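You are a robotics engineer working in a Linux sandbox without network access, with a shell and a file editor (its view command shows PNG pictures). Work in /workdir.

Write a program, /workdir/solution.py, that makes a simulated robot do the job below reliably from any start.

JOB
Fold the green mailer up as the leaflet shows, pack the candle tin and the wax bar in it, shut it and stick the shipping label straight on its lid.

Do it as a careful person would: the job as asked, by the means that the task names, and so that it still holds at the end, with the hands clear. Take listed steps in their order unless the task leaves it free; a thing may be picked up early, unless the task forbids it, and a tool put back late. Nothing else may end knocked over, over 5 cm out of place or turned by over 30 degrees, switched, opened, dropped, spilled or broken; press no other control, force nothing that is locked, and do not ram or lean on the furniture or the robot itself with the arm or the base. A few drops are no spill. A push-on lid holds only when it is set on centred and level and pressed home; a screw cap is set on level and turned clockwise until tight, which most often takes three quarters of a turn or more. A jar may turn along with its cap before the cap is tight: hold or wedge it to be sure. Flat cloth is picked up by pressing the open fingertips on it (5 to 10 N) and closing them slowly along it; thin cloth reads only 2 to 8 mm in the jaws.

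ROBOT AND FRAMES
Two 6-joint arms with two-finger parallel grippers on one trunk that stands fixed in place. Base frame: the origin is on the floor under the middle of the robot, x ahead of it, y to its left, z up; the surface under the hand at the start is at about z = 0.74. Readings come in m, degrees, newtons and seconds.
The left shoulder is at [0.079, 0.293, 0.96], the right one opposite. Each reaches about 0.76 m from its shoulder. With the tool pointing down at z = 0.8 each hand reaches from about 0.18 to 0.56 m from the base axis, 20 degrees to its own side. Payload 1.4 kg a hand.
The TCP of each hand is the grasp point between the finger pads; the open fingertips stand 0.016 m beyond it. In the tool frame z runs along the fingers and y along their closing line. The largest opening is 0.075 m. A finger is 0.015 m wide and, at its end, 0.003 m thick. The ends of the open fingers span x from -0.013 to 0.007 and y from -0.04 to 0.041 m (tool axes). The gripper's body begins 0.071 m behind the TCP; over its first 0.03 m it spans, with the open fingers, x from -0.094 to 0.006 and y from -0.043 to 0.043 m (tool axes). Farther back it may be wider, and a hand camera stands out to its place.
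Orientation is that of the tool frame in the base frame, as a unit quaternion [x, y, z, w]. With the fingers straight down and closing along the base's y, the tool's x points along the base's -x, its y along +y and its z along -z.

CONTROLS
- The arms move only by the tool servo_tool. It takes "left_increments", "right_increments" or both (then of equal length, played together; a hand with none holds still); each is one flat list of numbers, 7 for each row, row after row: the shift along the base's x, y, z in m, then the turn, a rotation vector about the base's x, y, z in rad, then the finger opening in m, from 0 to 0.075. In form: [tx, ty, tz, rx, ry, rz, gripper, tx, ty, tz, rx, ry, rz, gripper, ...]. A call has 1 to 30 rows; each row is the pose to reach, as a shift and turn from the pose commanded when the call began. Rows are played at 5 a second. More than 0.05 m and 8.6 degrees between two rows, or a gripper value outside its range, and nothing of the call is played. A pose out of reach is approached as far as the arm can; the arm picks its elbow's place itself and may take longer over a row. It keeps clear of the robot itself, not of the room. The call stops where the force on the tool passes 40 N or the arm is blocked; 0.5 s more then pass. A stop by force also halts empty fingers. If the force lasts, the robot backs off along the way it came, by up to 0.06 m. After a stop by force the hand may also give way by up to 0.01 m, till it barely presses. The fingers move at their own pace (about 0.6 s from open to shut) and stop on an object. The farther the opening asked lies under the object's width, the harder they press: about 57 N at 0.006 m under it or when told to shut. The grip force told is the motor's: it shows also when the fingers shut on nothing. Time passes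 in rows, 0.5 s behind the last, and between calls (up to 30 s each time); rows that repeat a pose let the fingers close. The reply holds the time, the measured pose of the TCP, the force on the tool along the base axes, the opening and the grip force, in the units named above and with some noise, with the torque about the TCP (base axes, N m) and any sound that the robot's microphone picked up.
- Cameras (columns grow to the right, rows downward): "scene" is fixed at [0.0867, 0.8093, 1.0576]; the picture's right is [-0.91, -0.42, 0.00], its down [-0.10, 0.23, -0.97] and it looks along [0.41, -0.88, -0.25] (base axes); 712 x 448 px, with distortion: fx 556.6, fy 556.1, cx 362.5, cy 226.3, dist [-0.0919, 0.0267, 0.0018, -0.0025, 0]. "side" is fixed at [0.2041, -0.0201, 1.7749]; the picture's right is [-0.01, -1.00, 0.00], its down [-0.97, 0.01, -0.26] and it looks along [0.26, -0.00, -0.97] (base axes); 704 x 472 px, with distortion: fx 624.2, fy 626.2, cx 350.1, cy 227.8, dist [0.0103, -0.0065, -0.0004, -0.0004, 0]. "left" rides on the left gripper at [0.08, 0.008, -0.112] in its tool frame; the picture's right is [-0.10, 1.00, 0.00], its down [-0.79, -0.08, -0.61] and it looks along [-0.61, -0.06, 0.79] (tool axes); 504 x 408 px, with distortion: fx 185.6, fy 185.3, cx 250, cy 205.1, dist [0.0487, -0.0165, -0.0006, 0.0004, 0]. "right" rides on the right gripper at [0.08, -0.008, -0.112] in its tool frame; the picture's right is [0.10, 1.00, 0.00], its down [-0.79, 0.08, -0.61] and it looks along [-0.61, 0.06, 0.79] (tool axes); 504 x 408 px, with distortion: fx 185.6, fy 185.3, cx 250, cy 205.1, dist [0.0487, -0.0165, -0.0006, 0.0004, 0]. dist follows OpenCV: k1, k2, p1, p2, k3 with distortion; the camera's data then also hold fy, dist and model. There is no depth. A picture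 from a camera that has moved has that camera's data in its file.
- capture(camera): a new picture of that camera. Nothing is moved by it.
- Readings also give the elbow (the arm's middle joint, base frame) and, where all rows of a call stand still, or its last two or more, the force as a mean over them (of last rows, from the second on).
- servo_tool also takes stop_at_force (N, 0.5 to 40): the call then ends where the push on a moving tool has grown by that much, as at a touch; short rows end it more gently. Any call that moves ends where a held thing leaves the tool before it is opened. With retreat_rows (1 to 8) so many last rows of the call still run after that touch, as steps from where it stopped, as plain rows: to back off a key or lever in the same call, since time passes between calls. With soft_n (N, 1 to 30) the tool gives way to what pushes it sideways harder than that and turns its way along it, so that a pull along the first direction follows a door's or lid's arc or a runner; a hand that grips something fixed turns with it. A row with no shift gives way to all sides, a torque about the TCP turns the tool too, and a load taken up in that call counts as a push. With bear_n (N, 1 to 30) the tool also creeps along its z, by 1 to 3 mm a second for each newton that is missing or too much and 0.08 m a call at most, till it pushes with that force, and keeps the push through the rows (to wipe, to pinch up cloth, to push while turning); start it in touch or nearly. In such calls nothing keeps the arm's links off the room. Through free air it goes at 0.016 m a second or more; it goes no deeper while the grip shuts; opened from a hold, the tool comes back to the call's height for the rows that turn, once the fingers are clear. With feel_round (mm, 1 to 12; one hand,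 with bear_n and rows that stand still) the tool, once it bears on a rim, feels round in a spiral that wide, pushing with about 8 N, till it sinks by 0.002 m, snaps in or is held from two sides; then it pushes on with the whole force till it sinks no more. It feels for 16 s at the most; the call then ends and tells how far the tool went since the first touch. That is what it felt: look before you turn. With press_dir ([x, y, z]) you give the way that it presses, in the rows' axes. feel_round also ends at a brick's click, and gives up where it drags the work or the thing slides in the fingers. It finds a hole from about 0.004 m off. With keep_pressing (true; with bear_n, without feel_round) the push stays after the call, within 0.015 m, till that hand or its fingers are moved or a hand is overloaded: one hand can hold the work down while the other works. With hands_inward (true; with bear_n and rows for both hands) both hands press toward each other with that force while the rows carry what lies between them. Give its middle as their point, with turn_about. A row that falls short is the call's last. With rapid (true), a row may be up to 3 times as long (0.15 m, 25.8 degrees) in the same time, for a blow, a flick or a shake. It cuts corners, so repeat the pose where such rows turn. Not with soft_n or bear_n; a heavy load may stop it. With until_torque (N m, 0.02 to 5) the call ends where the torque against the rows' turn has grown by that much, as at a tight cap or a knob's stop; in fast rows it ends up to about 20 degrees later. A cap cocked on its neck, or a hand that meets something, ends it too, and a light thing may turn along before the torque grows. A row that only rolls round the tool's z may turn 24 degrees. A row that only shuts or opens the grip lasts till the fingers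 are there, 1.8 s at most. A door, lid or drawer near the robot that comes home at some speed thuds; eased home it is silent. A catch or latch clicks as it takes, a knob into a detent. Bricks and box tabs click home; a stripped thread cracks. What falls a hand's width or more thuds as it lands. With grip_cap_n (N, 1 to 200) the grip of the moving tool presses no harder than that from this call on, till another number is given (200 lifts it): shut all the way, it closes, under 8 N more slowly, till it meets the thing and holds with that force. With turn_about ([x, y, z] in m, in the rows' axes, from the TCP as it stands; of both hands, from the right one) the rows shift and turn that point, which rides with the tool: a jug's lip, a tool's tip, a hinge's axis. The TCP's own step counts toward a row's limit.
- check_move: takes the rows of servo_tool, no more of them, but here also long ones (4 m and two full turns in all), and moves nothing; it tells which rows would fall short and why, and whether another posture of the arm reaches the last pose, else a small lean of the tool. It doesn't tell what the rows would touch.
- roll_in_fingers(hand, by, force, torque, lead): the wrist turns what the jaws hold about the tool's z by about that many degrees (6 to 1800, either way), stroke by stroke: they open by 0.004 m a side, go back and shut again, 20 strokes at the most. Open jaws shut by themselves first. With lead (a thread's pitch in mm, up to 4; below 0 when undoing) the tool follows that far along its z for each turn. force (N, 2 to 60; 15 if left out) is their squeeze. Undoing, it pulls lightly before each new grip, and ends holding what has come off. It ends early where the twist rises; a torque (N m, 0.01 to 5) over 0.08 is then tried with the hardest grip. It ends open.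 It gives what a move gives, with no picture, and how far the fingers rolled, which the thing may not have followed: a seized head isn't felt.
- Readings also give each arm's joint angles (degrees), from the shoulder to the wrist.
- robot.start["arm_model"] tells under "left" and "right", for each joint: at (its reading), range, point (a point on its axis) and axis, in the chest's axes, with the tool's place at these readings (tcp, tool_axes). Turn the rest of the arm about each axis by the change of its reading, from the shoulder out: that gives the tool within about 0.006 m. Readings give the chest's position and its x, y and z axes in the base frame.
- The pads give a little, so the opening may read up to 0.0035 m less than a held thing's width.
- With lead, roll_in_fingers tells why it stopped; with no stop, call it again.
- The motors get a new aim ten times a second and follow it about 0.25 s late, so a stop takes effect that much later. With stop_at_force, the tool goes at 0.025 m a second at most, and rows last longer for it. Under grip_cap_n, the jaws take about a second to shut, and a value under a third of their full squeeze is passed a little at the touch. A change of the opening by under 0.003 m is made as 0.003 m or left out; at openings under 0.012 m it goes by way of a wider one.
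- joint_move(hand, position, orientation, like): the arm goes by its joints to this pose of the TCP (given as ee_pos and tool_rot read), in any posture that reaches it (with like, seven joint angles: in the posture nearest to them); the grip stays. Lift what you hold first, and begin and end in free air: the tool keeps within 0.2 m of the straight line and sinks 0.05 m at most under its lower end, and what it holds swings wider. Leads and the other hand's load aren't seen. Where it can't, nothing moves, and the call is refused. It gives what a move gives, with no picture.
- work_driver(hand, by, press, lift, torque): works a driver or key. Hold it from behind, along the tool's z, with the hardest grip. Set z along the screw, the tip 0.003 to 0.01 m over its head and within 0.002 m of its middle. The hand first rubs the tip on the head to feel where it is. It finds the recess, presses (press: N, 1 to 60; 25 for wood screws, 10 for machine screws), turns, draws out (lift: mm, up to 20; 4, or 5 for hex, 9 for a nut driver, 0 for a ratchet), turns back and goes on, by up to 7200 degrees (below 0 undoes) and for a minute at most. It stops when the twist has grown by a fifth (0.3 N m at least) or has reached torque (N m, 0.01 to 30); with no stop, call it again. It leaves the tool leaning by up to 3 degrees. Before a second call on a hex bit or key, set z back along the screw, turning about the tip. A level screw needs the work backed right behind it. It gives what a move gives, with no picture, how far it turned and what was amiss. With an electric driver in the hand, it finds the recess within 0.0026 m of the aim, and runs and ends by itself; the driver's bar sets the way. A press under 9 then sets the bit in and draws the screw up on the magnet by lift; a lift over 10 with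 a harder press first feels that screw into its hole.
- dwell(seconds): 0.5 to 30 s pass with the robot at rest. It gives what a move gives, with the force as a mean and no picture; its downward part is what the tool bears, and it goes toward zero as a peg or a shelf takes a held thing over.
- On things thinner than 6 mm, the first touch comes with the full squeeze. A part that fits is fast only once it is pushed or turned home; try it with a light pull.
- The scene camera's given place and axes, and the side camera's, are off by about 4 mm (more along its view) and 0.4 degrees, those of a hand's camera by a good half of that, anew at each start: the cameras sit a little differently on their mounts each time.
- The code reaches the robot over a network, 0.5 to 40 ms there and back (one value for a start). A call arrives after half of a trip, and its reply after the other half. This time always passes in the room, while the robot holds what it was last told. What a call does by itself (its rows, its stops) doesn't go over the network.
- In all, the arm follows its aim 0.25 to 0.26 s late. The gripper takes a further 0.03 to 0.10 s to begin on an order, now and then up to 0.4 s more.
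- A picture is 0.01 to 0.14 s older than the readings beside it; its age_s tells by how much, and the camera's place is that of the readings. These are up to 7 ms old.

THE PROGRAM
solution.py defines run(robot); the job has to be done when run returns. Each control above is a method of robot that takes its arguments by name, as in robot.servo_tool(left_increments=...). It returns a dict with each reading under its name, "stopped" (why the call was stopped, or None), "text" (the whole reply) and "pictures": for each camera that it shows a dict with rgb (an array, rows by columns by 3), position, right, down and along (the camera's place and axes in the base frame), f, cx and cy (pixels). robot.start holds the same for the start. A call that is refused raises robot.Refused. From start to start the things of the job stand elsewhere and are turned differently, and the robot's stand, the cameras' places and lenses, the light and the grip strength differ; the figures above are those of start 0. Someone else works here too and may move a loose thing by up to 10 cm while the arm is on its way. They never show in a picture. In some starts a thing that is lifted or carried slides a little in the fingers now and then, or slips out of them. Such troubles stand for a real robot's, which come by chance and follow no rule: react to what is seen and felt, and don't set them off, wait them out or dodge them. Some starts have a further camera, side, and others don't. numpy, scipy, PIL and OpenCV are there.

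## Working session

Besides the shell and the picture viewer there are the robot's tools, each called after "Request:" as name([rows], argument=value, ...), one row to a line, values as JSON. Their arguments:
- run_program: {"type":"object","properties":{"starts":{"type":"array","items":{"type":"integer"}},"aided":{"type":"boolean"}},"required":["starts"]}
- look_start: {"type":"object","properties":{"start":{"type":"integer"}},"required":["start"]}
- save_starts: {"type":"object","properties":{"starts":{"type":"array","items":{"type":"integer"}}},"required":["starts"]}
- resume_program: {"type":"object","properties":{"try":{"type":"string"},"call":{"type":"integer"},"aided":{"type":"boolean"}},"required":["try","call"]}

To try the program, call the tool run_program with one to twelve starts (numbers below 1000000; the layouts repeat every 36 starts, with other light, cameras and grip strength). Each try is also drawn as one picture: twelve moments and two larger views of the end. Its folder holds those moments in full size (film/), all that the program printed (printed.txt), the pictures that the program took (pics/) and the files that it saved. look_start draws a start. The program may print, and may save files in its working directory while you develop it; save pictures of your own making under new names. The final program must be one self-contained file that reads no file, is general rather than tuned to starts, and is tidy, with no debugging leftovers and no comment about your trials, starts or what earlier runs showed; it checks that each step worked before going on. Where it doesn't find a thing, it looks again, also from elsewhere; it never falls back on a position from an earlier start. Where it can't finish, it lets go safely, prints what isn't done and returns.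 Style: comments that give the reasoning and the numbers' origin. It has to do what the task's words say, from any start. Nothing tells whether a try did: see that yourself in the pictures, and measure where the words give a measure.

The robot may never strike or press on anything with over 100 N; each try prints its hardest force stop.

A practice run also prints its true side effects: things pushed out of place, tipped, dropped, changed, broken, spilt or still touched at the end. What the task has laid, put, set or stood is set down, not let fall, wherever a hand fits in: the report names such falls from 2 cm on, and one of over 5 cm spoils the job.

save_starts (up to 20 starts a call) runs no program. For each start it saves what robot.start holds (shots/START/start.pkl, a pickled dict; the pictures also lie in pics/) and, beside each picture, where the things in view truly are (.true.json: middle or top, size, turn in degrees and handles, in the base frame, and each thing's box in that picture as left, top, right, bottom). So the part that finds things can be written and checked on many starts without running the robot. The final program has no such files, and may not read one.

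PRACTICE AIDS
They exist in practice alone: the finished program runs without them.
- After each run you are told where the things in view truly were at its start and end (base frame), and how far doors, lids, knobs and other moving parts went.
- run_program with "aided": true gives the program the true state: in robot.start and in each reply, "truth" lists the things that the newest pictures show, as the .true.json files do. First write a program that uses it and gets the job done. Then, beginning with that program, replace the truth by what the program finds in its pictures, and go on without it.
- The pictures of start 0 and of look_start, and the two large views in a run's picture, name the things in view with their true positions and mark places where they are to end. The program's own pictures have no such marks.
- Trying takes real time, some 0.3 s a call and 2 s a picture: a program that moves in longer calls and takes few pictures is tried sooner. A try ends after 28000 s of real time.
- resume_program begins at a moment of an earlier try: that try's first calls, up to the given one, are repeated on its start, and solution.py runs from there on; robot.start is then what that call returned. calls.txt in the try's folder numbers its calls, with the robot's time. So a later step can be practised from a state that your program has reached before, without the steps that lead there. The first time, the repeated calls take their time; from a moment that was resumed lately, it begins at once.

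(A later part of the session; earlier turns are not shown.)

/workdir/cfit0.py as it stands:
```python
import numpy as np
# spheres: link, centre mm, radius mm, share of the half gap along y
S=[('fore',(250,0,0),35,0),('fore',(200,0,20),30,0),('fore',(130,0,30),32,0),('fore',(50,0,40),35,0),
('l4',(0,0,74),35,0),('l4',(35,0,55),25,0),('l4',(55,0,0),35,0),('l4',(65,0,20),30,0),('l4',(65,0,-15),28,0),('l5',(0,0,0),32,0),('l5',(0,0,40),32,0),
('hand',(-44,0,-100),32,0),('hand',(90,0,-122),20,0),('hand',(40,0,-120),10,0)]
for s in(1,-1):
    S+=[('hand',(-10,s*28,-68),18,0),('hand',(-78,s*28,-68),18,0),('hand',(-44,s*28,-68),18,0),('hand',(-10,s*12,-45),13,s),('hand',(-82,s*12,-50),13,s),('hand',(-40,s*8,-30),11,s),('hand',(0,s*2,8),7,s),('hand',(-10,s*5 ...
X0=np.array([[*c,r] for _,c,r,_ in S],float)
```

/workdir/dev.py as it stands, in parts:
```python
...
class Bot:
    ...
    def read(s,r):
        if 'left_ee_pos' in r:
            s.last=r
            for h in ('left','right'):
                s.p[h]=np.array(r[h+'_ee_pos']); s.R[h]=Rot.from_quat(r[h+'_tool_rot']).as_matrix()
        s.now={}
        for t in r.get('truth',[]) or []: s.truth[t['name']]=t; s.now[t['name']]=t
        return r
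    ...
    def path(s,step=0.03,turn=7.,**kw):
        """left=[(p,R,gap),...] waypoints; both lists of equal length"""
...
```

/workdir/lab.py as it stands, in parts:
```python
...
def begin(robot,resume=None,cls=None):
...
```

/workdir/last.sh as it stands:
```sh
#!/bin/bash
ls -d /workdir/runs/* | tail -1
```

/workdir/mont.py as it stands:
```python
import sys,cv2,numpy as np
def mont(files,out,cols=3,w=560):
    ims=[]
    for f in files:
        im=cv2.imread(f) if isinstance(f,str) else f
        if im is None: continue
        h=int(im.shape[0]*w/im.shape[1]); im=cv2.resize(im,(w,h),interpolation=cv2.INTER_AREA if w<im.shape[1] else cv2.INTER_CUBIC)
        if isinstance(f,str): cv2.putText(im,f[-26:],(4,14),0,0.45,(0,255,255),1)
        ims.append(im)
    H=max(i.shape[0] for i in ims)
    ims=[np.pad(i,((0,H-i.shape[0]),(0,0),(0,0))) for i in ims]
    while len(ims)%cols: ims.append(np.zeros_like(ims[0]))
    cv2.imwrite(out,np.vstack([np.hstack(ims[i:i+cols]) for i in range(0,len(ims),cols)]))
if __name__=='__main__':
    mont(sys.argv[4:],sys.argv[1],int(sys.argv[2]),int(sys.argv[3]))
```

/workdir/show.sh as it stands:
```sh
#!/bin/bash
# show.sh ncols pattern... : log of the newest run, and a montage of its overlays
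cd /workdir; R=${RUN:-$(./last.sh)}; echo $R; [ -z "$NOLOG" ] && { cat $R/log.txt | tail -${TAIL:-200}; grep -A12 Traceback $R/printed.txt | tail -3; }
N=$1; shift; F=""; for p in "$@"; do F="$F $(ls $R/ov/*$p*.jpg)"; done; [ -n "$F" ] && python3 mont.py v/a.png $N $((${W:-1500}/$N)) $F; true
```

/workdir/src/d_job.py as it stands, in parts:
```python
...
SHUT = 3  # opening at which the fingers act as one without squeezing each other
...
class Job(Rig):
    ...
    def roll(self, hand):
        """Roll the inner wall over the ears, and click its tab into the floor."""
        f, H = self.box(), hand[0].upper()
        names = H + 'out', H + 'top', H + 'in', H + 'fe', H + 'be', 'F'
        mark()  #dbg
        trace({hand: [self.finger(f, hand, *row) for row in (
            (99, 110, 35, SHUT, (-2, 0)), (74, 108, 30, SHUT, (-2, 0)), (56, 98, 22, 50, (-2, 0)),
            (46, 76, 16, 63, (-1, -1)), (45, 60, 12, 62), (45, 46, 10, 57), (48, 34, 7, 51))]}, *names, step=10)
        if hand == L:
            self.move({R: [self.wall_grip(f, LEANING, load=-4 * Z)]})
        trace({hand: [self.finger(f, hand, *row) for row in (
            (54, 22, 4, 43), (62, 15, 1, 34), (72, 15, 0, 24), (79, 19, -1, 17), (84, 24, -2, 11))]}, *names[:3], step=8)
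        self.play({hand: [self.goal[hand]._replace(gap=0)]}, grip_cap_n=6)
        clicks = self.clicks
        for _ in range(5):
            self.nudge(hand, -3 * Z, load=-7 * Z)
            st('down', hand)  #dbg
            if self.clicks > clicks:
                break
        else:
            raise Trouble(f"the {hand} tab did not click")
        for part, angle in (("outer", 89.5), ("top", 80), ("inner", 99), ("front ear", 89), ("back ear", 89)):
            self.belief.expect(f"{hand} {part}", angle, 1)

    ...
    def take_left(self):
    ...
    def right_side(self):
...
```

Request:
resume_program(try="059_start26", call=142, aided=true)

```text
start 26: the program crashed; ended at 162 s after 33 calls; force stops 2, the hardest at 46 N; side effects: sp mailer front is still touched; sp mailer left inner is still touched; picture: runs/060_start26/film.png
truly, at the start (base frame, m): green mailer middle [0.326, 0.017, 0.741], turned -88.0 degrees; candle tin middle [0.334, 0.46, 0.75], turned 85.0 degrees; green mailer inside top [0.33, 0.017, 0.743], turned -88.0 degrees; wax bar middle [0.411, 0.292, 0.749], turned -117.0 degrees; shipping label middle [0.444, -0.267, 0.815], turned -67.0 degrees; green mailer left inner wall middle [0.319, 0.211, 0.741], turned to -0.0 degrees (shut 90.0, open 0.0); green mailer right front ear middle [0.254, -0.096, 0.741], turned to -0.0 degrees (shut 90.0, open 0.0); green mailer left wall top middle [0.32, 0.177, 0.741], turned to -0.0 degrees (shut 90.0, open 0.0); green mailer right outer wall middle [0.331, -0.108, 0.741], turned to -0.0 degrees (shut 90.0, open 0.0); green mailer front wall middle [0.249, 0.014, 0.741], turned to 0.0 degrees (shut 90.0, open 0.0); green mailer right wall top middle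 [0.332, -0.143, 0.741], turned to -0.0 degrees (shut 90.0, open 0.0); green mailer left outer wall middle [0.322, 0.142, 0.741], turned to -0.0 degrees (shut 90.0, open 0.0); green mailer right inner wall middle [0.334, -0.177, 0.741], turned to -0.0 degrees (shut 90.0, open 0.0); green mailer right back ear middle [0.407, -0.09, 0.741], turned to 0.0 degrees (shut 90.0, open 0.0); green mailer left front ear middle [0.246, 0.124, 0.741], turned to -0.0 degrees (shut 90.0, open 0.0); green mailer left back ear middle [0.399, 0.13, 0.741], turned to 0.0 degrees (shut 90.0, open 0.0)
truly, at the end (base frame, m): green mailer middle [0.396, 0.02, 0.743], turned -93.0 degrees; candle tin middle [0.334, 0.46, 0.75], turned 85.0 degrees; green mailer inside top [0.4, 0.019, 0.744], turned -93.0 degrees; wax bar middle [0.411, 0.292, 0.749], turned -117.0 degrees; shipping label middle [0.444, -0.267, 0.815], turned -67.0 degrees; green mailer left inner wall middle [0.401, 0.095, 0.774], turned to 14.3 degrees (shut 90.0, open 0.0); green mailer left outer wall middle [0.402, 0.113, 0.775], turned to 88.4 degrees (shut 90.0, open 0.0); green mailer left wall top middle [0.403, 0.112, 0.803], turned to 138.2 degrees (shut 90.0, open 0.0); green mailer left front ear middle [0.346, 0.093, 0.774], turned to 167.9 degrees (shut 90.0, open 0.0); green mailer front wall middle [0.337, 0.023, 0.773], turned to 65.4 degrees (shut 90.0, open 0.0); green mailer right front ear middle [0.338, -0.086, 0.775], turned to 20.1 degrees (shut 90.0, open 0.0); green mailer left back ear middle [0.458, 0.107, 0.776], turned to 88.0 degrees (shut 90.0, open 0.0); green mailer back wall middle [0.466, 0.015, 0.762], turned to 41.8 degrees (shut 90.0, open 0.0); green mailer right outer wall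 middle [0.388, -0.105, 0.743], turned to 0.8 degrees (shut 90.0, open 0.0); green mailer right wall top middle [0.386, -0.14, 0.744], turned to 1.1 degrees (shut 90.0, open 0.0); green mailer left lid wing middle [0.53, 0.117, 0.811], turned to 0.7 degrees (shut 90.0, open 0.0)
truly, parts that move: green mailer left inner wall turns from 90 (shut) to 0 (open) degrees: -0 at the start, -7.4 to 14.3 on the way, 14.3 at the end; green mailer right front ear turns from 90 (shut) to 0 (open) degrees: -0 at the start, -0 to 20.3 on the way, 20.1 at the end; green mailer left wall top turns from 90 (shut) to 0 (open) degrees: -0 at the start, -0 to 138.3 on the way, 138.2 at the end; green mailer right outer wall turns from 90 (shut) to 0 (open) degrees: -0 at the start, -0 to 6.2 on the way, 0.8 at the end; green mailer front wall turns from 90 (shut) to 0 (open) degrees: 0 at the start, 0 to 83.7 on the way, 65.4 at the end; green mailer right wall top turns from 90 (shut) to 0 (open) degrees: -0 at the start, -0 to 3.3 on the way, 1.1 at the end; green mailer left outer wall turns from 90 (shut) to 0 (open) degrees: -0 at the start, -0 to 107.8 on the way, 88.4 at the end; green mailer right inner wall turns from 90 (shut) to 0 (open) degrees: -0 at the start, -0.1 to -0 on the way, -0.1 at the end
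Traceback (most recent call last):
  File "solution.py", line 5, in run
    r.follow(L,*r.fixed); r.raise_left(); r.roll(L); r.take_left(); r.right_side()
                                          ~~~~~~^^^
  File "/workdir/src/d_job.py", line 281, in roll
    raise Trouble(f"the {hand} tab did not click")
lab.Trouble: the left tab did not click
```

```bash
cd /workdir && ./show.sh 2 | cut -c1-170 | tail -n +8
```

```text
 t 153 r(-65 -46 39) F(-4 -4 7) l(-9 98 55) F(-0 1 -1) Lout=79 Lfe=85 Lbe=81 F=70 (397 7 2 1 -6)
landed 155 r(-64 -45 42) lag(1 1 1) F(0 -2 4) g2 | Ltop=6 Lout=79 Lfe=85 F=70 Rfe=20 Lbe=81 Rout=6 Rtop=2 B=43 (397 8 2 1 -6)
MARK 156
 t 157 l(-3 96 110) F(1 1 -2) Lout=83 Ltop=9 Lin=3 Lfe=88 Lbe=84 F=84 (398 8 -0 0 -6)
 t 158 l(-7 72 108) F(-0 2 -0) Lout=90 Ltop=15 Lin=8 Lfe=90 Lbe=90 F=84 (398 8 -0 0 -6)
 t 159 l(-7 59 94) F(-4 3 3) Lout=90 Ltop=36 Lin=14 Lfe=90 Lbe=90 F=84 (398 8 -0 0 -6)
 t 160 l(-7 59 75) F(-1 2 12) Lout=90 Ltop=58 Lin=9 Lfe=90 Lbe=90 F=84 (398 8 -0 0 -6)
 t 161 l(-7 57 72) F(1 4 25) Lout=90 Ltop=66 Lin=3 Lfe=90 Lbe=90 F=84 (398 8 -0 0 -6)
 t 162 l(-11 58 64) F(-0 4 33) Lout=90 Ltop=87 Lin=2 Lfe=90 Lbe=90 F=84 (398 8 -0 0 -6)
  STOP 163 roll:266 row 2 (left hand): the force on the tool passed its limit at 45 N (th
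 t 163 l(-7 57 70) F(4 1 18) Lout=90 Ltop=83 Lin=2 Lfe=90 Lbe=90 F=84 (398 8 -0 0 -6)
  STOP 165 roll:271 row 7 (left hand): the force on the tool passed its limit at 46 N (th
 t 165 l(-8 42 55) F(3 -1 16) Lout=108 Ltop=129 Lin=-7 (398 8 -0 0 -6)
 t 166 l(-11 49 28) F(-2 -6 17) Lout=90 Ltop=138 Lin=13 (398 9 -0 0 -6)
 t 167 l(-11 53 26) F(1 -8 14) Lout=90 Ltop=138 Lin=13 (398 9 -0 0 -6)
 t 168 l(-13 61 26) F(-3 -7 7) Lout=90 Ltop=138 Lin=13 (396 14 0 1 -5)
 t 169 l(-13 68 28) F(-0 -7 2) Lout=89 Ltop=138 Lin=14 (396 18 2 2 -4)
down 171 l(-12 73 24) lag(8 14 -2) F(-2 -5 9) g0 | Lin=14 Lout=89 Ltop=138 Lfe=168 F=65 Rfe=20 Lbe=88 B=42 (396 19 2 2 -4)
down 172 l(-12 72 21) lag(8 15 -2) F(-2 -6 8) g0 | Lin=14 Lout=89 Ltop=138 Lfe=168 F=65 Rfe=20 Lbe=88 B=42 (396 19 2 2 -4)
down 173 l(-11 70 18) lag(8 16 -3) F(-1 -6 9) g0 | Lin=14 Lout=89 Ltop=138 Lfe=168 F=65 Rfe=20 Lbe=88 B=42 (396 19 2 2 -4)
down 174 l(-11 69 15) lag(8 17 -3) F(-1 -6 9) g0 | Lin=14 Lout=88 Ltop=138 Lfe=168 F=65 Rfe=20 Lbe=88 B=42 (396 19 2 2 -4)
down 175 l(-11 68 13) lag(8 18 -3) F(-4 -5 10) g0 | Lin=14 Lout=88 Ltop=138 Lfe=168 F=65 Rfe=20 Lbe=88 B=42 (396 20 2 2 -3)
  File "/workdir/src/d_job.py", line 281, in roll
    raise Trouble(f"the {hand} tab did not click")
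lab.Trouble: the left tab did not click
```

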